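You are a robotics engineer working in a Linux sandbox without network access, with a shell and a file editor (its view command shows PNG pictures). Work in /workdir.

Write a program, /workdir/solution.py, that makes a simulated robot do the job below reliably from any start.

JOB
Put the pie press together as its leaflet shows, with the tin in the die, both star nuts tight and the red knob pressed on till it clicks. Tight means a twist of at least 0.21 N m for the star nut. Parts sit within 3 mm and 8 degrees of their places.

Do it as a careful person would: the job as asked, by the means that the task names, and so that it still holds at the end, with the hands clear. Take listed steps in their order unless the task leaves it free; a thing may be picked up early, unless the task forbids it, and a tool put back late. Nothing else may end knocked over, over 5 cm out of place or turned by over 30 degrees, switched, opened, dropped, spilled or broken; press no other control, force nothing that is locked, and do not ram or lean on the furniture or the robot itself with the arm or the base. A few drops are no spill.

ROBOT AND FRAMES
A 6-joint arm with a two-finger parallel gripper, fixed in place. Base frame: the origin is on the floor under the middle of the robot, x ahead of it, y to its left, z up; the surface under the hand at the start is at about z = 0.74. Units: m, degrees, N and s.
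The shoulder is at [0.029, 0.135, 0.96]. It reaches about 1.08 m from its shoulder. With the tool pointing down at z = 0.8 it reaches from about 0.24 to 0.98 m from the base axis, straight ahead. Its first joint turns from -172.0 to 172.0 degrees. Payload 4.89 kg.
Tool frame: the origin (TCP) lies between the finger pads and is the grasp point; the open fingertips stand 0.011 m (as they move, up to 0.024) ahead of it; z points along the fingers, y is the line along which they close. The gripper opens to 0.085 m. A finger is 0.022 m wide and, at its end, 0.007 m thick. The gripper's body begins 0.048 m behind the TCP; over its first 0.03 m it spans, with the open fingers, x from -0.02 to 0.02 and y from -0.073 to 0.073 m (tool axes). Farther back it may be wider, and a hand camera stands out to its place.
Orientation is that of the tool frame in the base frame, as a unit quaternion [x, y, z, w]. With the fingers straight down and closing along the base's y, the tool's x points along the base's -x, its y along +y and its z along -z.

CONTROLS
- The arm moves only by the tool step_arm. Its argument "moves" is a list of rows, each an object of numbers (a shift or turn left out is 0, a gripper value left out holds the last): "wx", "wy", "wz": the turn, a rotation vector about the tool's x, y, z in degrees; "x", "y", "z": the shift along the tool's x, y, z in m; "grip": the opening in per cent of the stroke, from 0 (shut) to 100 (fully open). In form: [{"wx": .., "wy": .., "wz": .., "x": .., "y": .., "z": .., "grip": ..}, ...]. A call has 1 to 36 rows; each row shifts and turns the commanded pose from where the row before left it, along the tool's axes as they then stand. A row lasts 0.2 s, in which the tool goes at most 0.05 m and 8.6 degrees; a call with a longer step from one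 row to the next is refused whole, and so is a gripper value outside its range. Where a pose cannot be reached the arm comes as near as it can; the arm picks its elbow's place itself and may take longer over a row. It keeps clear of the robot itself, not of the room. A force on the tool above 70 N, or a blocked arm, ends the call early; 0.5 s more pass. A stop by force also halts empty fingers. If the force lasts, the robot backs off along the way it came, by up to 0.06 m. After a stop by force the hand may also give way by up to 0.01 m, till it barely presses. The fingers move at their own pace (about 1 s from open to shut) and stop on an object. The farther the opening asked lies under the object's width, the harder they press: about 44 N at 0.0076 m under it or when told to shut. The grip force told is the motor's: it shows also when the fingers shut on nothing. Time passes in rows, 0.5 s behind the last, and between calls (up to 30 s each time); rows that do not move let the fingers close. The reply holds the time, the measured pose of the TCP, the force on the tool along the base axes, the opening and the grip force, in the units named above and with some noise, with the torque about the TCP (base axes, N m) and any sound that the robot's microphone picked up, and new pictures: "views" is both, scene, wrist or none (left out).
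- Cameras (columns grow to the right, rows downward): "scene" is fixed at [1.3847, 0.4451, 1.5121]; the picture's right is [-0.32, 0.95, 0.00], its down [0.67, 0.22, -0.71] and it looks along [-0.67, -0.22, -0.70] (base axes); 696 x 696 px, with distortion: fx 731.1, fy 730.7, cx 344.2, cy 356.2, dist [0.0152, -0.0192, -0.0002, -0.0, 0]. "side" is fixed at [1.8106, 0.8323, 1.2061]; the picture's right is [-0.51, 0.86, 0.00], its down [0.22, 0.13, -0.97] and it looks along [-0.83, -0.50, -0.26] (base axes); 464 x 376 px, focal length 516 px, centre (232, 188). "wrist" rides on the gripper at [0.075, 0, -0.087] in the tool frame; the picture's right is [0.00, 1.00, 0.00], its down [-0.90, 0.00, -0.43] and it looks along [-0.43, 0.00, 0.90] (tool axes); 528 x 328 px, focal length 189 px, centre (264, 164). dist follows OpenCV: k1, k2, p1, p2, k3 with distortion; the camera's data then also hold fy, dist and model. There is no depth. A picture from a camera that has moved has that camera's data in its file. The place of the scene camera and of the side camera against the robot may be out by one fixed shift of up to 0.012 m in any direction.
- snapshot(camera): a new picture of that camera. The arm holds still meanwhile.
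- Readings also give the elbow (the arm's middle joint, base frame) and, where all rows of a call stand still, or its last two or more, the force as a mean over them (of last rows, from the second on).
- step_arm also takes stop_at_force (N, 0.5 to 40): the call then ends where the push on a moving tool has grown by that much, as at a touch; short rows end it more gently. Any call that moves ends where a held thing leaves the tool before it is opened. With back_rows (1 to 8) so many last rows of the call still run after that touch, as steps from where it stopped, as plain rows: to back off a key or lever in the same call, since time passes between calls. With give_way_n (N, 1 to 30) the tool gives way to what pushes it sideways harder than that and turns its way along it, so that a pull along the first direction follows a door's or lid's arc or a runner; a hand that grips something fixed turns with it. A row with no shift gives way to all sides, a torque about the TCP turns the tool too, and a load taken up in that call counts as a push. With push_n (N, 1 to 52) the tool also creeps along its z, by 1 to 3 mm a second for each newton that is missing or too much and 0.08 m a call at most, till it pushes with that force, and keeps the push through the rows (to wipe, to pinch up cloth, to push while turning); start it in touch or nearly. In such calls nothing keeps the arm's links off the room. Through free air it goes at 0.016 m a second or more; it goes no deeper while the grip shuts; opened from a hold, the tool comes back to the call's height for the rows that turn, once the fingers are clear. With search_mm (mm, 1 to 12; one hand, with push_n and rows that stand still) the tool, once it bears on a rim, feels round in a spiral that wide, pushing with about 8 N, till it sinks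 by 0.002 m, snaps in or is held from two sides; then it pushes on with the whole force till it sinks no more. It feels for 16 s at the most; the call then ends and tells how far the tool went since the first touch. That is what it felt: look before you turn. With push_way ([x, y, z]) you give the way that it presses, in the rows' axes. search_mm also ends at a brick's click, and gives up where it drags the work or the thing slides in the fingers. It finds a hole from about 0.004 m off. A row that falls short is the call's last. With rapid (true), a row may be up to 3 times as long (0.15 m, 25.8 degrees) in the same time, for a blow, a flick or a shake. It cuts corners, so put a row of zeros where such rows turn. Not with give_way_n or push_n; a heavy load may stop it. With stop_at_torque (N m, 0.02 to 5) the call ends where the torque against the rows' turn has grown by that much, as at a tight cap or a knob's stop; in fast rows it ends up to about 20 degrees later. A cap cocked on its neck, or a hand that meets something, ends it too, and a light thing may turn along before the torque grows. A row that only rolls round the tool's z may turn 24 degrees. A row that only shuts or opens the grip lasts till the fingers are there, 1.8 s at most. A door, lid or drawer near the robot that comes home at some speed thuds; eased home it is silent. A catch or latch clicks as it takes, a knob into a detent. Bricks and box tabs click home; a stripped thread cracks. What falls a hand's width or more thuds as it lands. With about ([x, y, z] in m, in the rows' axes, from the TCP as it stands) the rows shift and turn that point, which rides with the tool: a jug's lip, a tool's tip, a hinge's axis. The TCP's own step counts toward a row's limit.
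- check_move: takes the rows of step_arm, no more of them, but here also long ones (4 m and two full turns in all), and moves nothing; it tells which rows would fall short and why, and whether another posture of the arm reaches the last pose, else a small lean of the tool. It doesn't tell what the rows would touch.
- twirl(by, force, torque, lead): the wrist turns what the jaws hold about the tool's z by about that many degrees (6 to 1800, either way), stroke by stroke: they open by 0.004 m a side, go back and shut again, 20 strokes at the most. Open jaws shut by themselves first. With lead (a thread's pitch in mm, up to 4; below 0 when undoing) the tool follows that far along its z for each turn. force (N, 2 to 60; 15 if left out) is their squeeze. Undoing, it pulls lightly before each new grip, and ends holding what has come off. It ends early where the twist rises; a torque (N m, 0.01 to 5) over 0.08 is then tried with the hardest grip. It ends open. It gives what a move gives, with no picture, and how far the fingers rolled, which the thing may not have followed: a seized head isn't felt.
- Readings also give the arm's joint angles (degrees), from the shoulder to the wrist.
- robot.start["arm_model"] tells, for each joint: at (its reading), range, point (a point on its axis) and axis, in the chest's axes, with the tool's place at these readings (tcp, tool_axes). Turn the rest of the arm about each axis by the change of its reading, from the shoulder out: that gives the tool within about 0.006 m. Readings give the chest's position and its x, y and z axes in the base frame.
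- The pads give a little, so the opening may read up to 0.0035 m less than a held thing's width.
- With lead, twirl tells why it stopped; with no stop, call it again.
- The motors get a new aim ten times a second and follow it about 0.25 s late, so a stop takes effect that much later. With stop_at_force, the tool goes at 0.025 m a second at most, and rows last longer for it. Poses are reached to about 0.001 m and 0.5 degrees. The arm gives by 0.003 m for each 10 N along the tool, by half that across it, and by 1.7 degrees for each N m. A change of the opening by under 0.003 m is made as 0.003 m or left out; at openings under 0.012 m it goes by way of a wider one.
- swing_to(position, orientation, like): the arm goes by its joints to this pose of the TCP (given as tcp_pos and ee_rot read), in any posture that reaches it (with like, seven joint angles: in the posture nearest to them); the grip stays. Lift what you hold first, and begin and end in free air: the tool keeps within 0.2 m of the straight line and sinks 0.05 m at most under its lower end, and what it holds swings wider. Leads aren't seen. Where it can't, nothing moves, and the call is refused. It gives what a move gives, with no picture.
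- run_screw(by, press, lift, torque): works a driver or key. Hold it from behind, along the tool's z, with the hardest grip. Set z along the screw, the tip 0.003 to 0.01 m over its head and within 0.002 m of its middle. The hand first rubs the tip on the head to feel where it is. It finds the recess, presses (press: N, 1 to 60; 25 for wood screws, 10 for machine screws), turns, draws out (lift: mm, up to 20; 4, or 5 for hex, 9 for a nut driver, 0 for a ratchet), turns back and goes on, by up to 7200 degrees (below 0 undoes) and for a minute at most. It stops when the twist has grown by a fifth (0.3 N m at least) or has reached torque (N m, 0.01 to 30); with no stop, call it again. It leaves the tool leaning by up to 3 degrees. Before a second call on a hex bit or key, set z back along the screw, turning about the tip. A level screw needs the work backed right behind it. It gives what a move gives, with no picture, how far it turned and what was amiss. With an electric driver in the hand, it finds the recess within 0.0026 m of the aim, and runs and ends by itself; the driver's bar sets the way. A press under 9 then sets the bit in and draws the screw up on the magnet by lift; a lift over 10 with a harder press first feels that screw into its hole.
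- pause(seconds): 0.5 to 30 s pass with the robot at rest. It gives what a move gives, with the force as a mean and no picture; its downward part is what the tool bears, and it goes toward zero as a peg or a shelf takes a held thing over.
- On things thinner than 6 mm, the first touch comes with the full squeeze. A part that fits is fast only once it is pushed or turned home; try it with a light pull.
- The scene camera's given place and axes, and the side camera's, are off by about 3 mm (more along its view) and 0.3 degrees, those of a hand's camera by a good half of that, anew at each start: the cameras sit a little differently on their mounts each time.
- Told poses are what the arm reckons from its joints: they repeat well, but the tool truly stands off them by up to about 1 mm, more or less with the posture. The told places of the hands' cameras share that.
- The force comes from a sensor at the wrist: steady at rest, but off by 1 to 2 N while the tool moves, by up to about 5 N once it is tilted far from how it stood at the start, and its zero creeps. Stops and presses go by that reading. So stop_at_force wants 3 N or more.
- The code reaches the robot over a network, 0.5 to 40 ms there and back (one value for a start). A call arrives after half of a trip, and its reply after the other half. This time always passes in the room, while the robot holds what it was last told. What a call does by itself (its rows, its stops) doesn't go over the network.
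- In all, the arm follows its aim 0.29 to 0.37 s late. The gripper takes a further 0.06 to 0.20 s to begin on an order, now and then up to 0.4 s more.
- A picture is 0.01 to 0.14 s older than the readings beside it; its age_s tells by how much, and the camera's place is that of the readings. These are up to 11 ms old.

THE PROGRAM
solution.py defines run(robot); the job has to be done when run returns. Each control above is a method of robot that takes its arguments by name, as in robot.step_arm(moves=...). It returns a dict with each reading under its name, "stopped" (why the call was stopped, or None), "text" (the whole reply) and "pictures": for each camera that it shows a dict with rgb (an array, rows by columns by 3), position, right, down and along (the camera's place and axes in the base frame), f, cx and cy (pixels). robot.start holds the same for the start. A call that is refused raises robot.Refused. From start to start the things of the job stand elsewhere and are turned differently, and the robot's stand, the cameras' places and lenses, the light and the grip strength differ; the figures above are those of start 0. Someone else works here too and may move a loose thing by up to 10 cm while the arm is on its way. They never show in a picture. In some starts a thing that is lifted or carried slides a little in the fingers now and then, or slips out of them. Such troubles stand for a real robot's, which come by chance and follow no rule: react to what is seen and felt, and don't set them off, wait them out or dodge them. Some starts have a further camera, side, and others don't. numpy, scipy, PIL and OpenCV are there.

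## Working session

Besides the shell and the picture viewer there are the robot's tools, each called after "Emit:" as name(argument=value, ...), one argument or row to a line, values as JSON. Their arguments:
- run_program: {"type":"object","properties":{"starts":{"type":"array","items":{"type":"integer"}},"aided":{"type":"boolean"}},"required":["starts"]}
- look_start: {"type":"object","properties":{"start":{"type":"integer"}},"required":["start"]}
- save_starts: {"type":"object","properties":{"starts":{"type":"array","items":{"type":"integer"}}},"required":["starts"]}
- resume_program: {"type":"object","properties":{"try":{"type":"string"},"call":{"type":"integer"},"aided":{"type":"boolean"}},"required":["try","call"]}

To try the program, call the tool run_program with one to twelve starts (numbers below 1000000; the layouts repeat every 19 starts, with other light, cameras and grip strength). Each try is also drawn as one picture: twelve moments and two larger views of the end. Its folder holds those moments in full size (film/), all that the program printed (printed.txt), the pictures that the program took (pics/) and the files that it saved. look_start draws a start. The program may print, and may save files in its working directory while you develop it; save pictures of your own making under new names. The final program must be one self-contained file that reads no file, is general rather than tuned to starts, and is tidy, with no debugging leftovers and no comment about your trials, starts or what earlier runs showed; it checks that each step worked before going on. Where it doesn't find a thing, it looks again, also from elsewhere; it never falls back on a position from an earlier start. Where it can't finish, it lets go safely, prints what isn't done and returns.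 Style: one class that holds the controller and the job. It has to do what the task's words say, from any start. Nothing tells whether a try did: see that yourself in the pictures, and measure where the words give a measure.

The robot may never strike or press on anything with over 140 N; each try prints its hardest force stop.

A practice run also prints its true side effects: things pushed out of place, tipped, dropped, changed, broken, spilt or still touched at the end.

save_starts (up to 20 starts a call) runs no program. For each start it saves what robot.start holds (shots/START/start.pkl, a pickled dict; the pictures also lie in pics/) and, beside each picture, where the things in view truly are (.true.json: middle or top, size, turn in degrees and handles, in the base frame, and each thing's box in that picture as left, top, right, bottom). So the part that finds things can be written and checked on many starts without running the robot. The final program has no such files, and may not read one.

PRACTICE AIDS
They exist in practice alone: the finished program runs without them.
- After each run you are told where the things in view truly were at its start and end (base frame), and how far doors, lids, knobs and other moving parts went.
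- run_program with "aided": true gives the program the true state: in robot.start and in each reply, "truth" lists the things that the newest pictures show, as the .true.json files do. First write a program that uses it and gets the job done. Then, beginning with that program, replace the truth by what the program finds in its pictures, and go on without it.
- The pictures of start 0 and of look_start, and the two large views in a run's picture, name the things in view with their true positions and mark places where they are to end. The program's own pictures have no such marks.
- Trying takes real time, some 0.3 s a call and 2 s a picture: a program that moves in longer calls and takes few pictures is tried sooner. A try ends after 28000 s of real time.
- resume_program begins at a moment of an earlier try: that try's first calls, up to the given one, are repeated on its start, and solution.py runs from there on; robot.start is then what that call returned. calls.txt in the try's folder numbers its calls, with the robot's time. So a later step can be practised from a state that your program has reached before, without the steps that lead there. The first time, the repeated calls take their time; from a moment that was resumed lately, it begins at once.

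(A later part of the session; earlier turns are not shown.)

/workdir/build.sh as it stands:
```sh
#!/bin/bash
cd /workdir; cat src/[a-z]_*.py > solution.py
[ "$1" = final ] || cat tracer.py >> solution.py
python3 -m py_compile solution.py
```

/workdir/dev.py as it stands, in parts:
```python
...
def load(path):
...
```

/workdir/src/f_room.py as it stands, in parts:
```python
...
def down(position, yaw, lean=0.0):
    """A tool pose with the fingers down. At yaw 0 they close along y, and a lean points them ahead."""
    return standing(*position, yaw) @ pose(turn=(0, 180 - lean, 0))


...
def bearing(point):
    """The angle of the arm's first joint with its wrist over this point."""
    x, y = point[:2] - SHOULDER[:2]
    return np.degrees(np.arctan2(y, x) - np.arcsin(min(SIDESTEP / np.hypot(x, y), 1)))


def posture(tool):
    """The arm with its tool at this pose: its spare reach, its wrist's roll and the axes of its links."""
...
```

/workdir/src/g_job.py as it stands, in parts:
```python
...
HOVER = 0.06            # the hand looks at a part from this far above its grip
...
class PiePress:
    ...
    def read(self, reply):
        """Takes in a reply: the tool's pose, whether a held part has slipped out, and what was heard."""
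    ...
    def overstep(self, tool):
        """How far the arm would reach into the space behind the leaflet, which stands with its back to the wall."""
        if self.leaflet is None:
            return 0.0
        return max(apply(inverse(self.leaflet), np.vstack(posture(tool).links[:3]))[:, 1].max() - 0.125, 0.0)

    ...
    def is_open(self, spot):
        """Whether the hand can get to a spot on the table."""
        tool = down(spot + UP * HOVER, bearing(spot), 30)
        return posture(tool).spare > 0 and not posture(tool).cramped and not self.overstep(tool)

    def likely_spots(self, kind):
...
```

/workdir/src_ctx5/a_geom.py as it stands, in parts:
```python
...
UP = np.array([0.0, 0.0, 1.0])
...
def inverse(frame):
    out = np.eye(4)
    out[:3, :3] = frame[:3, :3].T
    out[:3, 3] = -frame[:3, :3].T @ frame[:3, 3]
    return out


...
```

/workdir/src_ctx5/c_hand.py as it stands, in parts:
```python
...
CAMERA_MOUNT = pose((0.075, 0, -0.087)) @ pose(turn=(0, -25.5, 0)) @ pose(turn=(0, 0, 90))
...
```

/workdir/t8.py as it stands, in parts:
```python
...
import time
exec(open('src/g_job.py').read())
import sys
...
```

Emit:
run_program(
  starts=[58,59,60,61,62,63,64,65,66,67,68,69],
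)

```text
start 58: the program ran to its end; ended at 891 s after 411 calls; force stops 0; side effects: none; picture: runs/023_start58/film.png
truly, at the start (base frame, m): pie press base middle [0.669, 0.185, 0.81], turned -177.0 degrees; bottom die middle [0.645, 0.053, 0.758], turned 78.0 degrees; party pie tin middle [0.848, 0.04, 0.751], turned 79.0 degrees; crimping plate middle [0.802, 0.312, 0.756], turned -170.0 degrees; top punch middle [0.457, 0.044, 0.802], turned -55.0 degrees; crosshead middle [0.581, 0.341, 0.748], turned 179.0 degrees; guide bush middle [0.712, 0.393, 0.751], turned 150.0 degrees; stop collar middle [0.561, 0.092, 0.746], turned 132.0 degrees; spacer sleeve middle [0.806, 0.107, 0.761], turned -48.0 degrees; spacer sleeve middle [0.871, 0.135, 0.761], turned -65.0 degrees; star nut middle [0.437, 0.376, 0.748], turned -127.0 degrees; star nut middle [0.512, 0.23, 0.748], turned 70.0 degrees; palm knob middle [0.634, 0.283, 0.757], turned 105.0 degrees
truly, at the end (base frame, m): pie press base middle [0.668, 0.185, 0.81], turned -177.0 degrees; bottom die middle [0.669, 0.185, 0.777], turned 141.0 degrees; party pie tin middle [0.669, 0.185, 0.784], turned 82.0 degrees; crimping plate middle [0.669, 0.185, 0.799], turned -177.0 degrees; top punch middle [0.669, 0.185, 0.837], turned -29.0 degrees; crosshead middle [0.668, 0.185, 0.854], turned -177.0 degrees; guide bush middle [0.669, 0.185, 0.861], turned 64.0 degrees; stop collar middle [0.669, 0.185, 0.878], turned 135.0 degrees; spacer sleeve middle [0.596, 0.181, 0.824], turned -44.0 degrees; spacer sleeve middle [0.74, 0.189, 0.824], turned -64.0 degrees; star nut middle [0.74, 0.189, 0.87], turned 162.0 degrees; star nut middle [0.597, 0.181, 0.87], turned -6.0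 degrees; palm knob middle [0.669, 0.185, 0.904], turned 153.0 degrees; plate rest middle [0.802, 0.312, 0.746], turned -170.0 degrees; pie press leaflet middle [0.713, -0.124, 0.873], turned 178.0 degrees
truly, parts that move: white pastry box lid flap turns from 90 (shut) to 0 (open) degrees: 0 at the start, 0 to 0 on the way, 0 at the end; white pastry box lid turns from 90 (shut) to 0 (open) degrees: 0 at the start, 0 to 0 on the way, 0 at the end; white pastry box right lid wing turns from 90 (shut) to 0 (open) degrees: 0 at the start, 0 to 0 on the way, 0 at the end; white pastry box left lid wing turns from 90 (shut) to 0 (open) degrees: 0 at the start, 0 to 0 on the way, 0 at the end
The pie press is put together: both nuts bore 0.40 N m or more, and the knob clicked.

start 59: the program ran to its end; ended at 709 s after 375 calls; force stops 0; side effects: none; picture: runs/023_start59/film.png
truly, at the start (base frame, m): pie press base middle [0.653, 0.114, 0.81], turned 180.0 degrees; bottom die middle [0.737, -0.032, 0.758], turned 15.0 degrees; party pie tin middle [0.846, 0.002, 0.751], turned -140.0 degrees; crimping plate middle [0.863, 0.196, 0.756], turned 170.0 degrees; top punch middle [0.624, -0.021, 0.802], turned -107.0 degrees; crosshead middle [0.495, 0.312, 0.748], turned -178.0 degrees; guide bush middle [0.687, 0.231, 0.751], turned -96.0 degrees; stop collar middle [0.532, -0.069, 0.746], turned -51.0 degrees; spacer sleeve middle [0.832, 0.111, 0.761], turned -140.0 degrees; spacer sleeve middle [0.928, 0.114, 0.761], turned -154.0 degrees; star nut middle [0.481, 0.008, 0.748], turned -56.0 degrees; star nut middle [0.454, 0.156, 0.748], turned 51.0 degrees; palm knob middle [0.588, 0.233, 0.757], turned 102.0 degrees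; pie press leaflet middle [0.629, -0.207, 0.873], turned -178.0 degrees
truly, at the end (base frame, m): pie press base middle [0.653, 0.114, 0.81], turned 180.0 degrees; bottom die middle [0.654, 0.114, 0.777], turned -1.0 degrees; party pie tin middle [0.654, 0.114, 0.784], turned -123.0 degrees; crimping plate middle [0.653, 0.114, 0.799], turned 180.0 degrees; top punch middle [0.654, 0.114, 0.837], turned -92.0 degrees; crosshead middle [0.653, 0.114, 0.854], turned 180.0 degrees; guide bush middle [0.654, 0.114, 0.861], turned -111.0 degrees; stop collar middle [0.654, 0.114, 0.878], turned -37.0 degrees; spacer sleeve middle [0.581, 0.114, 0.824], turned -109.0 degrees; spacer sleeve middle [0.725, 0.113, 0.824], turned -155.0 degrees; star nut middle [0.725, 0.114, 0.87], turned -41.0 degrees; star nut middle [0.581, 0.115, 0.87], turned 163.0 degrees; palm knob middle [0.654, 0.114, 0.904], turned 87.0 degrees; plate rest middle [0.863, 0.196, 0.746], turned 170.0 degrees; pie press leaflet middle [0.629, -0.207, 0.873], turned -178.0 degrees
truly, parts that move: white pastry box lid flap turns from 90 (shut) to 0 (open) degrees: 0 at the start, 0 to 0 on the way, 0 at the end; white pastry box lid turns from 90 (shut) to 0 (open) degrees: 0 at the start, 0 to 0 on the way, 0 at the end; white pastry box left lid wing turns from 90 (shut) to 0 (open) degrees: 0 at the start, 0 to 0 on the way, 0 at the end; white pastry box right lid wing turns from 90 (shut) to 0 (open) degrees: 0 at the start, 0 to 0 on the way, 0 at the end
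The pie press is put together: both nuts bore 0.36 N m or more, and the knob clicked.

start 60: the program ran to its end; ended at 863 s after 395 calls; force stops 0; side effects: none; picture: runs/023_start60/film.png
truly, at the start (base frame, m): pie press base middle [0.696, 0.067, 0.81], turned -13.0 degrees; bottom die middle [0.906, 0.098, 0.758], turned 95.0 degrees; party pie tin middle [0.944, 0.184, 0.751], turned -45.0 degrees; crimping plate middle [0.807, 0.338, 0.756], turned -168.0 degrees; top punch middle [0.457, -0.065, 0.802], turned -74.0 degrees; crosshead middle [0.576, 0.314, 0.748], turned -169.0 degrees; guide bush middle [0.449, 0.369, 0.751], turned -10.0 degrees; stop collar middle [0.454, 0.259, 0.746], turned 115.0 degrees; spacer sleeve middle [0.859, 0.209, 0.761], turned 140.0 degrees; spacer sleeve middle [0.978, 0.059, 0.761], turned -62.0 degrees; star nut middle [0.525, 0.094, 0.748], turned 64.0 degrees; star nut middle [0.648, 0.21, 0.748], turned -133.0 degrees; palm knob middle [0.537, 0.183, 0.757], turned -163.0 degrees
truly, at the end (base frame, m): pie press base middle [0.695, 0.066, 0.81], turned -13.0 degrees; bottom die middle [0.696, 0.066, 0.777], turned 127.0 degrees; party pie tin middle [0.696, 0.067, 0.784], turned -57.0 degrees; crimping plate middle [0.695, 0.066, 0.799], turned 167.0 degrees; top punch middle [0.696, 0.067, 0.837], turned -57.0 degrees; crosshead middle [0.695, 0.067, 0.854], turned 167.0 degrees; guide bush middle [0.696, 0.067, 0.861], turned -165.0 degrees; stop collar middle [0.696, 0.067, 0.878], turned -95.0 degrees; spacer sleeve middle [0.766, 0.051, 0.824], turned 128.0 degrees; spacer sleeve middle [0.625, 0.082, 0.824], turned -64.0 degrees; star nut middle [0.765, 0.051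, 0.87], turned 24.0 degrees; star nut middle [0.625, 0.082, 0.87], turned 171.0 degrees; palm knob middle [0.696, 0.067, 0.904], turned -177.0 degrees; pie press leaflet middle [0.739, -0.141, 0.873], turned 178.0 degrees; plate rest middle [0.807, 0.338, 0.746], turned -168.0 degrees
truly, parts that move: white pastry box lid flap turns from 90 (shut) to 0 (open) degrees: 0 at the start, 0 to 0 on the way, 0 at the end; white pastry box left lid wing turns from 90 (shut) to 0 (open) degrees: 0 at the start, 0 to 0 on the way, 0 at the end; white pastry box lid turns from 90 (shut) to 0 (open) degrees: 0 at the start, 0 to 0 on the way, 0 at the end; white pastry box right lid wing turns from 90 (shut) to 0 (open) degrees: 0 at the start, 0 to 0 on the way, 0 at the end
The pie press is put together: both nuts bore 0.37 N m or more, and the knob clicked.

start 61: the program ran to its end; ended at 864 s after 439 calls; force stops 0; side effects: none; picture: runs/023_start61/film.png
truly, at the start (base frame, m): pie press base middle [0.607, 0.157, 0.81], turned -171.0 degrees; bottom die middle [0.782, 0.173, 0.758], turned -31.0 degrees; party pie tin middle [0.871, -0.011, 0.751], turned 43.0 degrees; crimping plate middle [0.758, 0.323, 0.756], turned -180.0 degrees; top punch middle [0.435, 0.078, 0.802], turned 61.0 degrees; crosshead middle [0.466, 0.341, 0.748], turned -178.0 degrees; guide bush middle [0.441, 0.257, 0.751], turned -31.0 degrees; stop collar middle [0.514, 0.277, 0.746], turned -86.0 degrees; spacer sleeve middle [0.792, -0.018, 0.761], turned -17.0 degrees; spacer sleeve middle [0.701, 0.012, 0.761], turned -85.0 degrees; star nut middle [0.598, 0.293, 0.748], turned 42.0 degrees; star nut middle [0.593, 0.035, 0.748], turned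 69.0 degrees; palm knob middle [0.52, 0.013, 0.757], turned -179.0 degrees; plate rest middle [0.758, 0.323, 0.746], turned -180.0 degrees
truly, at the end (base frame, m): pie press base middle [0.607, 0.157, 0.81], turned -171.0 degrees; bottom die middle [0.607, 0.157, 0.777], turned -68.0 degrees; party pie tin middle [0.608, 0.157, 0.784], turned 65.0 degrees; crimping plate middle [0.607, 0.157, 0.799], turned -171.0 degrees; top punch middle [0.608, 0.157, 0.837], turned 85.0 degrees; crosshead middle [0.607, 0.157, 0.854], turned -171.0 degrees; guide bush middle [0.608, 0.157, 0.861], turned -37.0 degrees; stop collar middle [0.608, 0.157, 0.878], turned -99.0 degrees; spacer sleeve middle [0.678, 0.168, 0.824], turned 8.0 degrees; spacer sleeve middle [0.536, 0.145, 0.824], turned -77.0 degrees; star nut middle [0.536, 0.146, 0.87], turned -25.0 degrees; star nut middle [0.678, 0.168, 0.87], turned 58.0 degrees; palm knob middle [0.608, 0.157, 0.904], turned -155.0 degrees; plate rest middle [0.758, 0.324, 0.746], turned -180.0 degrees; pie press leaflet middle [0.56, -0.158, 0.873], turned 179.0 degrees; white pastry box lid flap middle [0.912, 0.235, 0.741], turned to 0.0 degrees (shut 90.0, open 0.0)
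truly, parts that move: white pastry box lid flap turns from 90 (shut) to 0 (open) degrees: 0 at the start, 0 to 0 on the way, 0 at the end; white pastry box lid turns from 90 (shut) to 0 (open) degrees: 0 at the start, 0 to 0 on the way, 0 at the end; white pastry box left lid wing turns from 90 (shut) to 0 (open) degrees: 0 at the start, 0 to 0 on the way, 0 at the end; white pastry box right lid wing turns from 90 (shut) to 0 (open) degrees: 0 at the start, 0 to 0 on the way, 0 at the end
The pie press is put together: both nuts bore 0.37 N m or more, and the knob clicked.

start 62: the program ran to its end; ended at 835 s after 418 calls; force stops 0; side effects: none; picture: runs/023_start62/film.png
truly, at the start (base frame, m): pie press base middle [0.7, 0.156, 0.81], turned 178.0 degrees; bottom die middle [0.977, -0.04, 0.758], turned 63.0 degrees; party pie tin middle [0.874, -0.014, 0.751], turned 19.0 degrees; crimping plate middle [0.814, 0.275, 0.756], turned -172.0 degrees; top punch middle [0.502, 0.143, 0.802], turned 174.0 degrees; crosshead middle [0.597, 0.275, 0.748], turned -15.0 degrees; guide bush middle [0.52, -0.002, 0.751], turned 163.0 degrees; stop collar middle [0.561, 0.097, 0.746], turned 15.0 degrees; spacer sleeve middle [0.919, 0.2, 0.761], turned 8.0 degrees; spacer sleeve middle [0.879, 0.151, 0.761], turned -159.0 degrees; star nut middle [0.468, -0.052, 0.748], turned -85.0 degrees; star nut middle [0.424, 0.039, 0.748], turned 38.0 degrees; palm knob middle [0.752, 0.061, 0.757], turned 6.0 degrees; pie press leaflet middle [0.741, -0.192, 0.873], turned 180.0 degrees
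truly, at the end (base frame, m): pie press base middle [0.7, 0.156, 0.81], turned 178.0 degrees; bottom die middle [0.699, 0.156, 0.777], turned 106.0 degrees; party pie tin middle [0.7, 0.156, 0.784], turned 32.0 degrees; crimping plate middle [0.7, 0.155, 0.799], turned 178.0 degrees; top punch middle [0.7, 0.155, 0.837], turned 172.0 degrees; crosshead middle [0.7, 0.155, 0.854], turned -2.0 degrees; guide bush middle [0.701, 0.155, 0.861], turned 89.0 degrees; stop collar middle [0.701, 0.156, 0.878], turned 75.0 degrees; spacer sleeve middle [0.772, 0.153, 0.824], turned -9.0 degrees; spacer sleeve middle [0.628, 0.158, 0.824], turned 170.0 degrees; star nut middle [0.628, 0.158, 0.87], turned -93.0 degrees; star nut middle [0.772, 0.153, 0.87], turned 16.0 degrees; palm knob middle [0.7, 0.155, 0.904], turned -86.0 degrees; plate rest middle [0.814, 0.276, 0.746], turned -172.0 degrees; pie press leaflet middle [0.741, -0.192, 0.873], turned 180.0 degrees; white pastry box lid flap middle [1.012, 0.185, 0.741], turned to 0.0 degrees (shut 90.0, open 0.0)
truly, parts that move: white pastry box lid flap turns from 90 (shut) to 0 (open) degrees: 0 at the start, 0 to 0 on the way, 0 at the end; white pastry box lid turns from 90 (shut) to 0 (open) degrees: 0 at the start, 0 to 0 on the way, 0 at the end; white pastry box left lid wing turns from 90 (shut) to 0 (open) degrees: 0 at the start, 0 to 0 on the way, 0 at the end; white pastry box right lid wing turns from 90 (shut) to 0 (open) degrees: 0 at the start, 0 to 0 on the way, 0 at the end
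The pie press is put together: both nuts bore 0.37 N m or more, and the knob clicked.

start 63: the program ran to its end; ended at 1059 s after 504 calls; force stops 0; side effects: none; picture: runs/023_start63/film.png
truly, at the start (base frame, m): pie press base middle [0.683, 0.186, 0.81], turned -175.0 degrees; bottom die middle [0.867, 0.218, 0.758], turned -177.0 degrees; party pie tin middle [0.846, 0.056, 0.751], turned 66.0 degrees; crimping plate middle [0.795, 0.33, 0.756], turned -165.0 degrees; top punch middle [0.464, 0.187, 0.802], turned -25.0 degrees; crosshead middle [0.511, 0.33, 0.748], turned 174.0 degrees; guide bush middle [0.539, 0.215, 0.751], turned 148.0 degrees; stop collar middle [0.56, 0.393, 0.746], turned 75.0 degrees; spacer sleeve middle [0.882, 0.157, 0.761], turned -5.0 degrees; spacer sleeve middle [0.588, 0.08, 0.761], turned -83.0 degrees; star nut middle [0.448, 0.094, 0.748], turned -124.0 degrees; star nut middle [0.742, 0.036, 0.748], turned 134.0 degrees; palm knob middle [0.971, 0.039, 0.757], turned -159.0 degrees
truly, at the end (base frame, m): pie press base middle [0.683, 0.186, 0.81], turned -176.0 degrees; bottom die middle [0.683, 0.186, 0.777], turned -97.0 degrees; party pie tin middle [0.684, 0.185, 0.784], turned 69.0 degrees; crimping plate middle [0.683, 0.186, 0.799], turned -176.0 degrees; top punch middle [0.684, 0.186, 0.837], turned -24.0 degrees; crosshead middle [0.683, 0.186, 0.854], turned -175.0 degrees; guide bush middle [0.684, 0.186, 0.861], turned 78.0 degrees; stop collar middle [0.684, 0.186, 0.878], turned -78.0 degrees; spacer sleeve middle [0.612, 0.18, 0.824], turned 166.0 degrees; spacer sleeve middle [0.755, 0.191, 0.824], turned -77.0 degrees; star nut middle [0.755, 0.191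, 0.87], turned -123.0 degrees; star nut middle [0.611, 0.18, 0.87], turned 89.0 degrees; palm knob middle [0.684, 0.185, 0.904], turned -142.0 degrees; plate rest middle [0.795, 0.33, 0.746], turned -165.0 degrees; pie press leaflet middle [0.666, -0.12, 0.873], turned -178.0 degrees; white pastry box lid flap middle [1.012, 0.235, 0.741], turned to -0.0 degrees (shut 90.0, open 0.0)
truly, parts that move: white pastry box lid flap turns from 90 (shut) to 0 (open) degrees: 0 at the start, 0 to 0 on the way, -0 at the end; white pastry box lid turns from 90 (shut) to 0 (open) degrees: 0 at the start, 0 to 0 on the way, 0 at the end; white pastry box left lid wing turns from 90 (shut) to 0 (open) degrees: 0 at the start, 0 to 0 on the way, 0 at the end; white pastry box right lid wing turns from 90 (shut) to 0 (open) degrees: 0 at the start, 0 to 0 on the way, 0 at the end
The pie press is put together: both nuts bore 0.37 N m or more, and the knob clicked.

start 64: the program ran to its end; ended at 789 s after 397 calls; force stops 0; side effects: none; picture: runs/023_start64/film.png
truly, at the start (base frame, m): pie press base middle [0.477, -0.617, 0.81], turned -11.0 degrees; bottom die middle [0.615, -0.756, 0.758], turned -154.0 degrees; party pie tin middle [0.654, -0.659, 0.751], turned 73.0 degrees; crimping plate middle [0.668, -0.467, 0.756], turned 167.0 degrees; top punch middle [0.255, -0.78, 0.802], turned -13.0 degrees; crosshead middle [0.307, -0.471, 0.748], turned -179.0 degrees; guide bush middle [0.277, -0.538, 0.751], turned 146.0 degrees; stop collar middle [0.528, -0.478, 0.746], turned 179.0 degrees; spacer sleeve middle [0.812, -0.713, 0.761], turned -17.0 degrees; spacer sleeve middle [0.704, -0.57, 0.761], turned -97.0 degrees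; star nut middle [0.326, -0.747, 0.748], turned 61.0 degrees; star nut middle [0.529, -0.765, 0.748], turned -55.0 degrees; palm knob middle [0.256, -0.684, 0.757], turned 63.0 degrees; plate rest middle [0.668, -0.467, 0.746], turned 167.0 degrees
truly, at the end (base frame, m): pie press base middle [0.477, -0.616, 0.81], turned -11.0 degrees; bottom die middle [0.478, -0.616, 0.777], turned -180.0 degrees; party pie tin middle [0.477, -0.617, 0.784], turned 76.0 degrees; crimping plate middle [0.477, -0.616, 0.799], turned 169.0 degrees; top punch middle [0.477, -0.616, 0.837], turned 6.0 degrees; crosshead middle [0.477, -0.616, 0.854], turned 168.0 degrees; guide bush middle [0.477, -0.616, 0.861], turned 91.0 degrees; stop collar middle [0.477, -0.617, 0.878], turned 153.0 degrees; spacer sleeve middle [0.406, -0.602, 0.824], turned -27.0 degrees; spacer sleeve middle [0.547, -0.63, 0.824], turned -108.0 degrees; star nut middle [0.406, -0.602, 0.87], turned 14.0 degrees; star nut middle [0.548, -0.63, 0.87], turned -82.0 degrees; palm knob middle [0.477, -0.616, 0.904], turned 82.0 degrees; plate rest middle [0.668, -0.467, 0.746], turned 167.0 degrees; pie press leaflet middle [0.546, -0.955, 0.873], turned -177.0 degrees; white pastry box lid flap middle [0.812, -0.565, 0.741], turned to 0.0 degrees (shut 90.0, open 0.0)
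truly, parts that move: white pastry box lid flap turns from 90 (shut) to 0 (open) degrees: 0 at the start, 0 to 0 on the way, 0 at the end; white pastry box left lid wing turns from 90 (shut) to 0 (open) degrees: 0 at the start, 0 to 0 on the way, 0 at the end; white pastry box right lid wing turns from 90 (shut) to 0 (open) degrees: 0 at the start, 0 to 0 on the way, 0 at the end; white pastry box lid turns from 90 (shut) to 0 (open) degrees: 0 at the start, 0 to 0 on the way, 0 at the end
The pie press is put together: both nuts bore 0.39 N m or more, and the knob clicked.

start 65: the program ran to its end; ended at 619 s after 203 calls; force stops 0; side effects: none; picture: runs/023_start65/film.png
truly, at the start (base frame, m): pie press base middle [0.713, 0.184, 0.81], turned -177.0 degrees; bottom die middle [0.999, 0.014, 0.758], turned 155.0 degrees; party pie tin middle [0.885, 0.218, 0.751], turned -158.0 degrees; crimping plate middle [0.796, 0.346, 0.756], turned -169.0 degrees; top punch middle [0.703, 0.022, 0.802], turned 3.0 degrees; crosshead middle [0.544, 0.374, 0.748], turned 171.0 degrees; guide bush middle [0.464, 0.089, 0.751], turned -57.0 degrees; stop collar middle [0.558, 0.195, 0.746], turned 84.0 degrees; spacer sleeve middle [0.559, 0.079, 0.761], turned 46.0 degrees; spacer sleeve middle [0.787, 0.068, 0.761], turned 135.0 degrees; star nut middle [0.439, 0.289, 0.748], turned -87.0 degrees; star nut middle [0.552, 0.012, 0.748], turned 146.0 degrees; palm knob middle [0.726, 0.085, 0.757], turned -73.0 degrees
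truly, at the end (base frame, m): pie press base middle [0.708, 0.183, 0.81], turned -177.0 degrees; bottom die middle [0.709, 0.183, 0.777], turned -113.0 degrees; party pie tin middle [0.709, 0.184, 0.784], turned -142.0 degrees; crimping plate middle [0.708, 0.183, 0.799], turned -177.0 degrees; top punch middle [0.62, 0.046, 0.762], turned 74.0 degrees; crosshead middle [0.544, 0.374, 0.748], turned 171.0 degrees; guide bush middle [0.464, 0.089, 0.751], turned -57.0 degrees; stop collar middle [0.558, 0.195, 0.746], turned 84.0 degrees; spacer sleeve middle [0.559, 0.079, 0.761], turned 46.0 degrees; spacer sleeve middle [0.787, 0.068, 0.761], turned 135.0 degrees; star nut middle [0.439, 0.289, 0.748], turned -87.0 degrees; star nut middle [0.552, 0.012, 0.748], turned 146.0 degrees; palm knob middle [0.726, 0.085, 0.757], turned -73.0 degrees; plate rest middle [0.796, 0.346, 0.746], turned -169.0 degrees; white pastry box lid flap middle [1.012, 0.235, 0.741], turned to 0.0 degrees (shut 90.0, open 0.0); pie press leaflet middle [0.653, -0.141, 0.873], turned -175.0 degrees
truly, parts that move: white pastry box lid flap turns from 90 (shut) to 0 (open) degrees: 0 at the start, 0 to 0 on the way, 0 at the end; white pastry box lid turns from 90 (shut) to 0 (open) degrees: 0 at the start, 0 to 0 on the way, 0 at the end; white pastry box left lid wing turns from 90 (shut) to 0 (open) degrees: 0 at the start, 0 to 0 on the way, 0 at the end; white pastry box right lid wing turns from 90 (shut) to 0 (open) degrees: 0 at the start, 0 to 0 on the way, 0 at the end
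Stopped: the punch lies where the hand cannot take it. Not done: fit the punch, fit the sleeve, fit the sleeve, fit the crosshead, fit the bush, fit the nut, fit the nut, fit the collar, fit the knob, tighten the nuts, press the knob home.

start 66: the simulator could not run this start; take another

start 67: the program ran to its end; ended at 694 s after 370 calls; force stops 0; side effects: none; picture: runs/023_start67/film.png
truly, at the start (base frame, m): pie press base middle [0.73, 0.175, 0.81], turned 180.0 degrees; bottom die middle [0.881, 0.23, 0.758], turned 2.0 degrees; party pie tin middle [1.004, 0.12, 0.751], turned -64.0 degrees; crimping plate middle [0.842, 0.343, 0.756], turned -165.0 degrees; top punch middle [0.648, 0.083, 0.802], turned 77.0 degrees; crosshead middle [0.573, 0.36, 0.748], turned 174.0 degrees; guide bush middle [0.574, 0.045, 0.751], turned 40.0 degrees; stop collar middle [0.499, 0.187, 0.746], turned -101.0 degrees; spacer sleeve middle [0.897, 0.133, 0.761], turned 141.0 degrees; spacer sleeve middle [0.673, 0.299, 0.761], turned 72.0 degrees; star nut middle [0.597, 0.171, 0.748], turned 88.0 degrees; star nut middle [0.715, 0.076, 0.748], turned 111.0 degrees; palm knob middle [0.587, 0.261, 0.757], turned -43.0 degrees; pie press leaflet middle [0.695, -0.127, 0.873], turned 180.0 degrees
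truly, at the end (base frame, m): pie press base middle [0.73, 0.175, 0.81], turned 180.0 degrees; bottom die middle [0.731, 0.175, 0.777], turned 47.0 degrees; party pie tin middle [0.731, 0.176, 0.784], turned -64.0 degrees; crimping plate middle [0.73, 0.175, 0.799], turned -180.0 degrees; top punch middle [0.731, 0.175, 0.837], turned 77.0 degrees; crosshead middle [0.73, 0.175, 0.854], turned 180.0 degrees; guide bush middle [0.731, 0.175, 0.861], turned 56.0 degrees; stop collar middle [0.731, 0.175, 0.878], turned 140.0 degrees; spacer sleeve middle [0.802, 0.175, 0.824], turned 142.0 degrees; spacer sleeve middle [0.658, 0.175, 0.824], turned 71.0 degrees; star nut middle [0.658, 0.175, 0.87], turned 38.0 degrees; star nut middle [0.802, 0.175, 0.87], turned 46.0 degrees; palm knob middle [0.731, 0.175, 0.904], turned -57.0 degrees; plate rest middle [0.842, 0.343, 0.746], turned -165.0 degrees; pie press leaflet middle [0.695, -0.127, 0.873], turned 180.0 degrees; white pastry box lid flap middle [1.062, 0.235, 0.741], turned to 0.0 degrees (shut 90.0, open 0.0)
truly, parts that move: white pastry box lid flap turns from 90 (shut) to 0 (open) degrees: 0 at the start, 0 to 0 on the way, 0 at the end; white pastry box lid turns from 90 (shut) to 0 (open) degrees: 0 at the start, 0 to 0 on the way, 0 at the end; white pastry box left lid wing turns from 90 (shut) to 0 (open) degrees: 0 at the start, 0 to 0 on the way, 0 at the end; white pastry box right lid wing turns from 90 (shut) to 0 (open) degrees: 0 at the start, 0 to 0 on the way, 0 at the end
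The pie press is put together: both nuts bore 0.35 N m or more, and the knob clicked.

start 68: the program ran to its end; ended at 740 s after 376 calls; force stops 0; side effects: none; picture: runs/023_start68/film.png
truly, at the start (base frame, m): pie press base middle [0.682, 0.175, 0.81], turned -169.0 degrees; bottom die middle [0.959, 0.031, 0.758], turned 110.0 degrees; party pie tin middle [0.898, 0.217, 0.751], turned -82.0 degrees; crimping plate middle [0.803, 0.318, 0.756], turned -175.0 degrees; top punch middle [0.562, 0.014, 0.802], turned 53.0 degrees; crosshead middle [0.589, 0.316, 0.748], turned 176.0 degrees; guide bush middle [0.53, 0.252, 0.751], turned -48.0 degrees; stop collar middle [0.502, 0.096, 0.746], turned 106.0 degrees; spacer sleeve middle [0.911, 0.126, 0.761], turned 34.0 degrees; spacer sleeve middle [0.836, 0.157, 0.761], turned 36.0 degrees; star nut middle [0.453, 0.261, 0.748], turned 57.0 degrees; star nut middle [0.632, 0.037, 0.748], turned -69.0 degrees; palm knob middle [0.706, 0.031, 0.757], turned -15.0 degrees
truly, at the end (base frame, m): pie press base middle [0.682, 0.175, 0.81], turned -169.0 degrees; bottom die middle [0.682, 0.174, 0.777], turned 76.0 degrees; party pie tin middle [0.682, 0.175, 0.784], turned -69.0 degrees; crimping plate middle [0.683, 0.175, 0.799], turned -169.0 degrees; top punch middle [0.683, 0.175, 0.837], turned 79.0 degrees; crosshead middle [0.683, 0.175, 0.854], turned -169.0 degrees; guide bush middle [0.683, 0.175, 0.861], turned -52.0 degrees; stop collar middle [0.683, 0.175, 0.878], turned 87.0 degrees; spacer sleeve middle [0.612, 0.161, 0.824], turned 32.0 degrees; spacer sleeve middle [0.753, 0.189, 0.824], turned 33.0 degrees; star nut middle [0.612, 0.161, 0.87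], turned -132.0 degrees; star nut middle [0.753, 0.189, 0.87], turned -74.0 degrees; palm knob middle [0.683, 0.175, 0.904], turned 10.0 degrees; plate rest middle [0.803, 0.318, 0.746], turned -175.0 degrees; pie press leaflet middle [0.661, -0.163, 0.873], turned 180.0 degrees; white pastry box lid flap middle [1.012, 0.235, 0.741], turned to 0.0 degrees (shut 90.0, open 0.0)
truly, parts that move: white pastry box lid flap turns from 90 (shut) to 0 (open) degrees: 0 at the start, 0 to 0 on the way, 0 at the end; white pastry box lid turns from 90 (shut) to 0 (open) degrees: 0 at the start, 0 to 0 on the way, 0 at the end; white pastry box left lid wing turns from 90 (shut) to 0 (open) degrees: 0 at the start, 0 to 0 on the way, 0 at the end; white pastry box right lid wing turns from 90 (shut) to 0 (open) degrees: 0 at the start, 0 to 0 on the way, 0 at the end
The pie press is put together: both nuts bore 0.35 N m or more, and the knob clicked.

start 69: the program ran to its end; ended at 744 s after 391 calls; force stops 0; side effects: none; picture: runs/023_start69/film.png
truly, at the start (base frame, m): pie press base middle [0.64, -0.173, 0.81], turned -135.0 degrees; bottom die middle [0.73, -0.002, 0.758], turned -70.0 degrees; party pie tin middle [0.883, -0.092, 0.751], turned 63.0 degrees; crimping plate middle [0.651, 0.069, 0.756], turned -124.0 degrees; top punch middle [0.652, -0.327, 0.802], turned -71.0 degrees; crosshead middle [0.435, -0.135, 0.748], turned -147.0 degrees; guide bush middle [0.533, -0.288, 0.751], turned -80.0 degrees; stop collar middle [0.692, -0.254, 0.746], turned 104.0 degrees; spacer sleeve middle [0.782, -0.202, 0.761], turned -137.0 degrees; spacer sleeve middle [0.837, -0.13, 0.761], turned 47.0 degrees; star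 nut middle [0.47, -0.256, 0.748], turned -17.0 degrees; star nut middle [0.52, -0.154, 0.748], turned 1.0 degrees; palm knob middle [0.776, -0.092, 0.757], turned 14.0 degrees
truly, at the end (base frame, m): pie press base middle [0.64, -0.173, 0.81], turned -135.0 degrees; bottom die middle [0.641, -0.173, 0.777], turned -56.0 degrees; party pie tin middle [0.641, -0.173, 0.784], turned 46.0 degrees; crimping plate middle [0.64, -0.173, 0.799], turned -135.0 degrees; top punch middle [0.641, -0.174, 0.837], turned -57.0 degrees; crosshead middle [0.64, -0.174, 0.854], turned -135.0 degrees; guide bush middle [0.641, -0.174, 0.861], turned -36.0 degrees; stop collar middle [0.641, -0.174, 0.878], turned -46.0 degrees; spacer sleeve middle [0.59, -0.224, 0.824], turned -137.0 degrees; spacer sleeve middle [0.691, -0.122, 0.824], turned 49.0 degrees; star nut middle [0.589, -0.224, 0.87], turned -69.0 degrees; star nut middle [0.691, -0.122, 0.87], turned -20.0 degrees; palm knob middle [0.641, -0.174, 0.904], turned 14.0 degrees; plate rest middle [0.651, 0.069, 0.746], turned -124.0 degrees; pie press leaflet middle [0.838, -0.435, 0.873], turned -138.0 degrees; white pastry box lid flap middle [0.832, 0.104, 0.741], turned to 0.0 degrees (shut 90.0, open 0.0)
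truly, parts that move: white pastry box lid flap turns from 90 (shut) to 0 (open) degrees: 0 at the start, 0 to 0 on the way, 0 at the end; white pastry box lid turns from 90 (shut) to 0 (open) degrees: 0 at the start, 0 to 0 on the way, 0 at the end; white pastry box left lid wing turns from 90 (shut) to 0 (open) degrees: 0 at the start, 0 to 0 on the way, 0 at the end; white pastry box right lid wing turns from 90 (shut) to 0 (open) degrees: 0 at the start, 0 to 0 on the way, 0 at the end
The pie press is put together: both nuts bore 0.35 N m or more, and the knob clicked.
```

```bash
cd /workdir && cp solution.py solution_v023.py
head -5 runs/023_start65/calls.txt | cut -c1-200; grep -nE 'stop|heard' runs/023_start65/calls.txt | cut -c1-160 | head -30
```

```text
1 4.0 s step_arm
2 4.8 s step_arm
3 7.2 s step_arm
4 8.0 s step_arm
5 10.1 s step_arm
```

View /workdir/runs/023_start65/film.png

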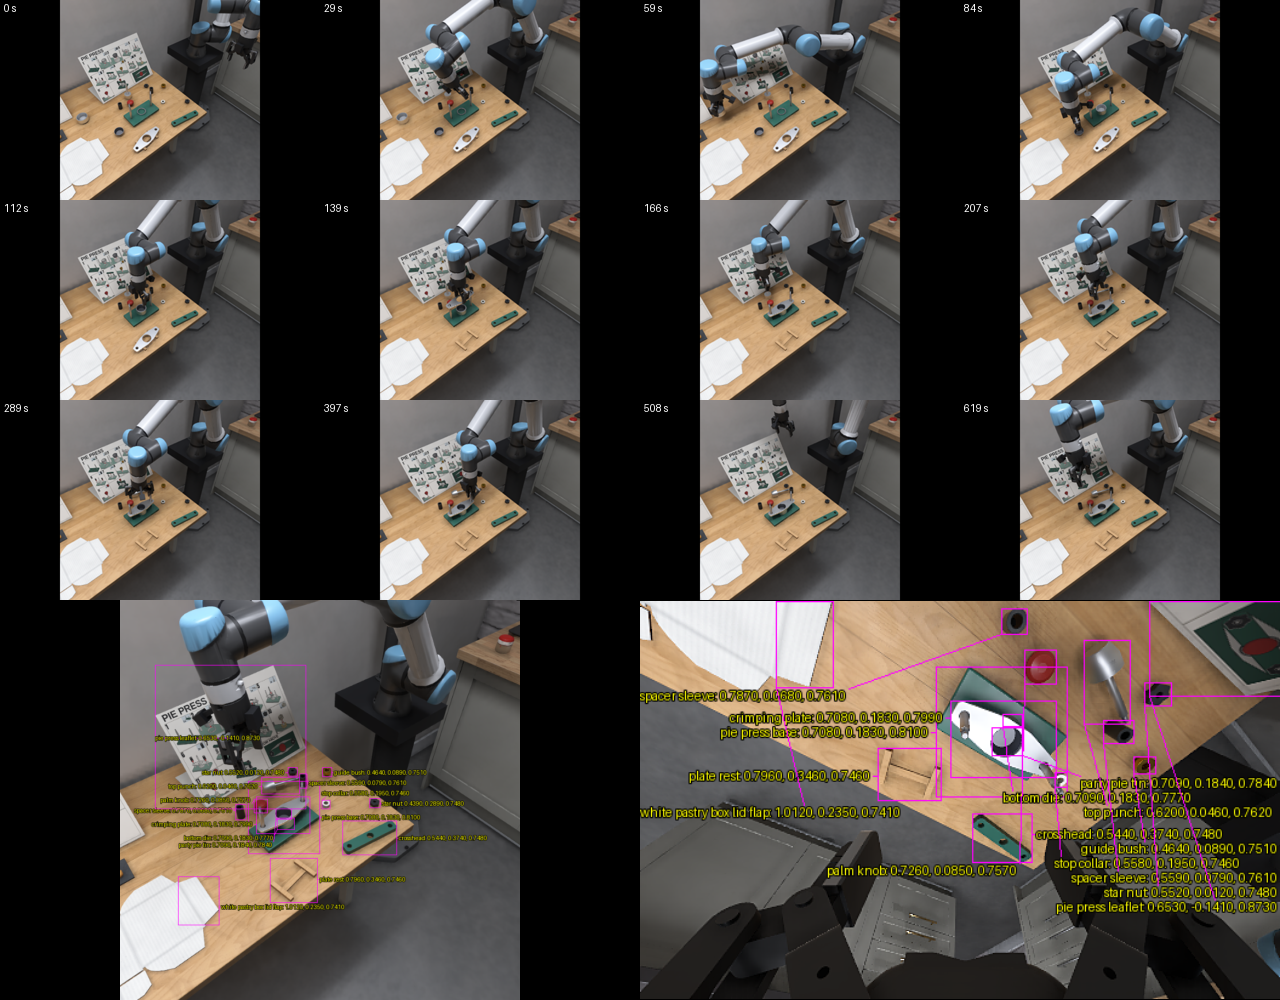

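```bash
cd /workdir && ./build.sh
```

```text
(no output)
```

Emit:
run_program(
  starts=[65],
  aided=true,
)

```text
start 65: the program ran to its end; ended at 458 s after 199 calls; force stops 0; side effects: none; picture: runs/024_start65/film.png
truly, at the start (base frame, m): pie press base middle [0.713, 0.184, 0.81], turned -177.0 degrees; bottom die middle [0.999, 0.014, 0.758], turned 155.0 degrees; party pie tin middle [0.885, 0.218, 0.751], turned -158.0 degrees; crimping plate middle [0.796, 0.346, 0.756], turned -169.0 degrees; top punch middle [0.703, 0.022, 0.802], turned 3.0 degrees; crosshead middle [0.544, 0.374, 0.748], turned 171.0 degrees; guide bush middle [0.464, 0.089, 0.751], turned -57.0 degrees; stop collar middle [0.558, 0.195, 0.746], turned 84.0 degrees; spacer sleeve middle [0.559, 0.079, 0.761], turned 46.0 degrees; spacer sleeve middle [0.787, 0.068, 0.761], turned 135.0 degrees; star nut middle [0.439, 0.289, 0.748], turned -87.0 degrees; star nut middle [0.552, 0.012, 0.748], turned 146.0 degrees; palm knob middle [0.726, 0.085, 0.757], turned -73.0 degrees
truly, at the end (base frame, m): pie press base middle [0.713, 0.184, 0.81], turned -177.0 degrees; bottom die middle [0.713, 0.184, 0.777], turned -113.0 degrees; party pie tin middle [0.713, 0.184, 0.784], turned -144.0 degrees; crimping plate middle [0.714, 0.184, 0.799], turned -178.0 degrees; top punch middle [0.713, 0.184, 0.837], turned 20.0 degrees; crosshead middle [0.713, 0.185, 0.854], turned -178.0 degrees; guide bush middle [0.414, 0.046, 0.751], turned -52.0 degrees; stop collar middle [0.558, 0.195, 0.746], turned 84.0 degrees; spacer sleeve middle [0.642, 0.181, 0.824], turned 47.0 degrees; spacer sleeve middle [0.785, 0.187, 0.824], turned 135.0 degrees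; star nut middle [0.439, 0.289, 0.748], turned -87.0 degrees; star nut middle [0.552, 0.012, 0.748], turned 146.0 degrees; palm knob middle [0.726, 0.085, 0.757], turned -73.0 degrees; plate rest middle [0.796, 0.346, 0.746], turned -169.0 degrees; white pastry box lid flap middle [1.012, 0.235, 0.741], turned to 0.0 degrees (shut 90.0, open 0.0); pie press leaflet middle [0.653, -0.141, 0.873], turned -175.0 degrees
truly, parts that move: white pastry box lid flap turns from 90 (shut) to 0 (open) degrees: 0 at the start, 0 to 0 on the way, 0 at the end; white pastry box lid turns from 90 (shut) to 0 (open) degrees: 0 at the start, 0 to 0 on the way, 0 at the end; white pastry box left lid wing turns from 90 (shut) to 0 (open) degrees: 0 at the start, 0 to 0 on the way, 0 at the end; white pastry box right lid wing turns from 90 (shut) to 0 (open) degrees: 0 at the start, 0 to 0 on the way, 0 at the end
Stopped: the bush was not found. Not done: fit the bush, fit the nut, fit the nut, fit the collar, fit the knob, tighten the nuts, press the knob home.
```

```bash
cd /workdir; sed -n '/fit_part bush/,$p' runs/024_start65/log.txt | grep -vE 'travel' | cut -c1-200 | head -60
```

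```text
fit_part bush 0
 plan_grasp bush <0.0 0.0 110.2 y0.0 t0.0>
 = <0.0 0.0 36.5 h-45.0 l0.0>
 pick bush <0.0 0.0 36.5 h-45.0 l0.0> 0.0293
   #147 t309 st14 <464.2 88.3 836.2 h-44.6 l0.3> F(-0.7 0.3 -0.5) M(-0.02 -0.11 0.00) w41.4 g0 
  V44 #148 <464.0 88.3 835.9 h-44.7 l0.1> 
  refine bush -> (<464.5 88.6 739.7 y0.0 t0.0> 0.805 133)
  #149 t311 st1 <464.6 87.9 828.2 h-44.6 l0.3> F(-0.1 0.8 -0.6) M(-0.13 -0.03 0.01) w41.4 g0 
  #150 t314 st13,force=5 <464.4 88.5 776.2 h-44.6 l0.3> F(0.2 0.6 -0.2) M(-0.08 0.02 -0.01) w41.4 g0 
  V45 #151 <464.5 88.5 776.3 h-44.7 l0.2> 
  refine bush -> (<464.4 88.8 739.7 y0.0 t0.0> 0.7013 139)
  #152 t317 st1 <464.4 88.5 776.4 h-45.0 l0.2> F(-0.1 0.6 -0.2) M(-0.07 -0.02 -0.01) w29.6 g29 
  V46 #153 <464.4 88.5 776.4 h-45.1 l0.3> 
  refine bush -> (<464.3 88.7 739.7 y-0.0 t0.0> 0.727 114)
  #154 t320 st7 <464.3 88.5 836.5 h-45.0 l0.3> F(0.0 0.8 0.0) M(-0.13 0.02 -0.03) w29.6 g29 
 = True
 insert <0.0 0.0 110.2 y0.0 t0.0>
   #155 t322 st25 <464.0 88.3 937.8 h-45.0 l0.2> F(0.2 0.7 -0.2) M(-0.09 0.05 -0.01) w24.1 g0 heard: thud | stopped in row 5: the held thing left the tool; the commanded pose is now the measured one
  V47 #156 <464.0 88.3 937.8 h-45.1 l0.2> 
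 = <0.0 0.0 110.2 y135.0 t0.0>
 search bush
   #157 t324 st7 <464.1 88.6 940.4 h-6.7 l0.3> F(0.3 0.7 -0.5) M(-0.10 0.04 -0.01) w85.1 g0 
  V48 #158 <464.1 88.6 940.4 h-6.7 l0.2> 
  candidates bush -> ((0.6284 <413.1 46.5 739.7 y0.0 t0.0>))
  candidates bush -> ((0.4051 <422.0 37.4 747.7 y134.1 t63.0>))
  candidates bush -> ((0.3723 <420.5 46.8 754.3 y175.0 t90.0>))
  candidates bush -> ((0.6162 <413.2 45.8 761.6 h0.0 l0.0>))
   #159 t331 st18 <464.1 88.7 940.5 h113.7 l0.1> F(-0.6 0.3 0.1) M(-0.04 -0.09 -0.01) w85.1 g0 
  V49 #160 <464.1 88.7 940.5 h113.6 l0.1> 
  candidates bush -> ((0.5615 <413.3 46.3 739.7 y-0.0 t0.0>))
  candidates bush -> ((0.3311 <400.7 48.5 747.7 y-12.3 t63.0>))
  candidates bush -> ((0.3167 <400.9 56.1 754.3 y-38.6 t90.0>))
  candidates bush -> ((0.6469 <413.2 45.9 761.6 h-0.0 l0.0>))
   #161 t340 st33 <463.9 88.6 940.6 h-126.3 l0.2> F(-0.1 0.5 0.3) M(-0.09 0.02 0.00) w85.1 g0 
  V50 #162 <463.9 88.6 940.7 h-126.3 l0.2> 
  candidates bush -> ((0.5372 <413.4 46.3 739.7 y-0.0 t0.0>) (0.1125 <743.8 -285.4 739.7 y0.0 t0.0>))
  candidates bush -> ((0.3279 <403.4 47.7 747.7 y11.1 t63.0>) (0.1069 <741.7 -304.7 747.7 y75.0 t63.0>))
  candidates bush -> ((0.6296 <413.2 46.0 761.6 h-0.0 l0.0>) (0.1007 <750.1 -301.7 761.6 h0.0 l0.0>))
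  examine bush [0.713, 0.1841, 0.7397] 0.12
   #163 t346 st10 <713.5 184.1 919.8 h-115.7 l10.1> F(-0.8 0.4 -0.3) M(-0.09 -0.11 0.03) w85.1 g0 
  V51 #164 <713.2 183.9 919.7 h-115.9 l9.9> 
   #165 t351 st18 <713.2 183.7 920.1 h4.4 l9.9> F(-0.7 0.2 0.3) M(-0.02 -0.08 0.00) w85.1 g0 
  V52 #166 <713.2 183.8 920.0 h4.3 l9.9> 
   #167 t356 st18 <713.1 184.3 919.9 h124.4 l10.1> F(-0.1 0.7 -0.4) M(-0.09 -0.03 0.01) w85.1 g0 
  V53 #168 <713.2 184.3 919.9 h124.4 l10.0> 
   #169 t363 st21 <854.1 -22.5 940.3 h-11.3 l0.1> F(-0.5 0.7 -0.7) M(-0.09 -0.06 0.02) w85.1 g0 
  V54 #170 <854.1 -22.3 940.5 h-11.3 l0.0> 
  candidates bush -> ((0.5372 <413.4 46.3 739.7 y-0.0 t0.0>))
  candidates bush -> ((0.3279 <403.4 47.7 747.7 y11.1 t63.0>))
  candidates bush -> ((0.6296 <413.2 46.0 761.6 h-0.0 l0.0>))
   #171 t368 st10 <962.7 203.4 940.4 h4.6 l20.1> F(0.6 -0.5 1.1) M(0.06 0.11 0.08) w85.1 g0 
  V55 #172 <962.7 203.4 940.5 h4.4 l20.1> 
  candidates bush -> ((0.5372 <413.4 46.3 739.7 y-0.0 t0.0>) (0.1101 <1158.0 33.5 739.7 y-0.0 t0.0>) (0.09356 <1156.9 62.9 739.7 y0.0 t0.0>))
  candidates bush -> ((0.3279 <403.4 47.7 747.7 y11.1 t63.0>) (0.1523 <1171.6 77.4 747.7 y-102.9 t63.0>) (0.09395 <1157.1 19.2 747.7 y97.2 t63.0>))
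  candidates bush -> ((0.6296 <413.2 46.0 761.6 h-0.0 l0.0>) (0.1374 <1176.2 59.4 761.6 h-0.0 l0.0>) (0.09042 <1162.4 27.9 761.6 h0.0 l0.0>))
   #173 t374 st10 <821.4 409.7 939.7 h19.1 l0.0> F(-0.5 0.3 1.1) M(-0.04 -0.07 -0.01) w85.1 g0 
  V56 #174 <821.4 409.6 939.8 h19.0 l0.0> 
  candidates bush -> ((0.5372 <413.4 46.3 739.7 y-0.0 t0.0>) (0.1489 <1179.0 62.6 739.7 y0.0 t0.0>) (0.07973 <1159.0 32.6 739.7 y-0.0 t0.0>))
  candidates bush -> ((0.3279 <403.4 47.7 747.7 y11.1 t63.0>) (0.118 <1184.1 58.5 747.7 y-112.7 t63.0>) (0.1162 <1147.0 41.4 747.7 y-35.1 t63.0>))
  candidates bush -> ((0.6296 <413.2 46.0 761.6 h-0.0 l0.0>) (0.101 <1195.2 59.0 761.6 h-0.0 l0.0>) (0.09987 <1162.6 28.2 761.6 h0.0 l0.0>))
```

```bash
cd /workdir && python3 - <<'EOF'
p='src/g_job.py'; s=open(p).read()
a="""        tool = down(spot + UP * HOVER, bearing(spot), 30)
        return posture(tool).spare > 0 and not posture(tool).cramped and not self.overstep(tool)
"""
b="""        tools = [down(spot + UP * HOVER, bearing(spot), lean) for lean in (-30, 0, 30)]
        return any(posture(tool).spare > 0 and not posture(tool).cramped and not self.overstep(tool) for tool in tools)
"""
assert s.count(a)==1; open(p,'w').write(s.replace(a,b))
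EOF
ls runs/023_start65/pics | head -4; cat runs/023_start65/pics/$(ls runs/023_start65/pics | grep json | tail -1); python3 - <<'EOF'
import os; os.chdir('/workdir')
from dev import *
import json
out=[]
for f in sorted(glob.glob('runs/023_start65/pics/*wrist.json')):
    d=json.load(open(f)); F=np.eye(4); F[:3,:3]=np.column_stack([d['right'],d['down'],d['along']]); F[:3,3]=d['position']; T=F@inverse(CAMERA_MOUNT)
    out.append('%s(%d,%d,%d)'%(os.path.basename(f)[:3],*(T[:3,3]*1000)))
print(' '.join(out[18:]))
EOF
```

```text
000_scene.json
000_scene.png
000_side.json
000_side.png
{"position": [0.8329, 0.1142, 0.9672], "right": [-0.8285, -0.56, -0.003], "down": [-0.4587, 0.6754, 0.5775], "along": [-0.3214, 0.4799, -0.8163], "f": 189.3, "cx": 264.0, "cy": 164.0, "age_s": 0.073}058(711,185,946) 066(712,185,866) 069(794,346,832) 073(794,346,772) 076(794,346,773) 079(711,184,931) 097(711,185,865) 099(702,22,898) 103(702,22,838) 105(702,22,838) 108(705,59,1009) 111(705,59,941) 113(705,59,940) 116(705,60,940) 119(712,185,920) 121(711,184,920) 124(712,184,920) 127(853,-21,940) 129(960,204,940) 131(819,410,940) 134(570,390,940) 136(462,166,940) 138(603,-40,940) 141(640,181,894) 143(640,181,894) 145(640,181,894) 148(712,185,894) 150(711,185,894) 152(712,185,894) 155(783,189,894) 157(783,188,894) 159(784,188,894) 162(712,185,990) 164(711,184,990) 166(712,184,990) 169(712,184,915) 171(711,184,915) 173(712,184,915) 175(640,181,910) 179(639,181,850) 181(638,181,850) 185(638,181,940) 187(639,181,940) 190(638,181,940) 192(711,185,920) 194(711,184,920) 196(712,184,920) 199(852,-21,940) 201(961,203,940) 203(820,409,940) 205(571,391,940) 207(462,165,940) 210(447,-124,1034) 212(447,-124,995) 214(447,-123,974) 216(448,-123,1035) 219(447,-123,994) 221(448,-124,974) 223(602,-39,941) 226(639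,182,895) 228(638,182,895) 230(639,182,894) 233(710,185,895) 235(710,185,894) 237(710,185,894) 240(782,188,894) 242(783,187,894) 244(783,187,894)
```

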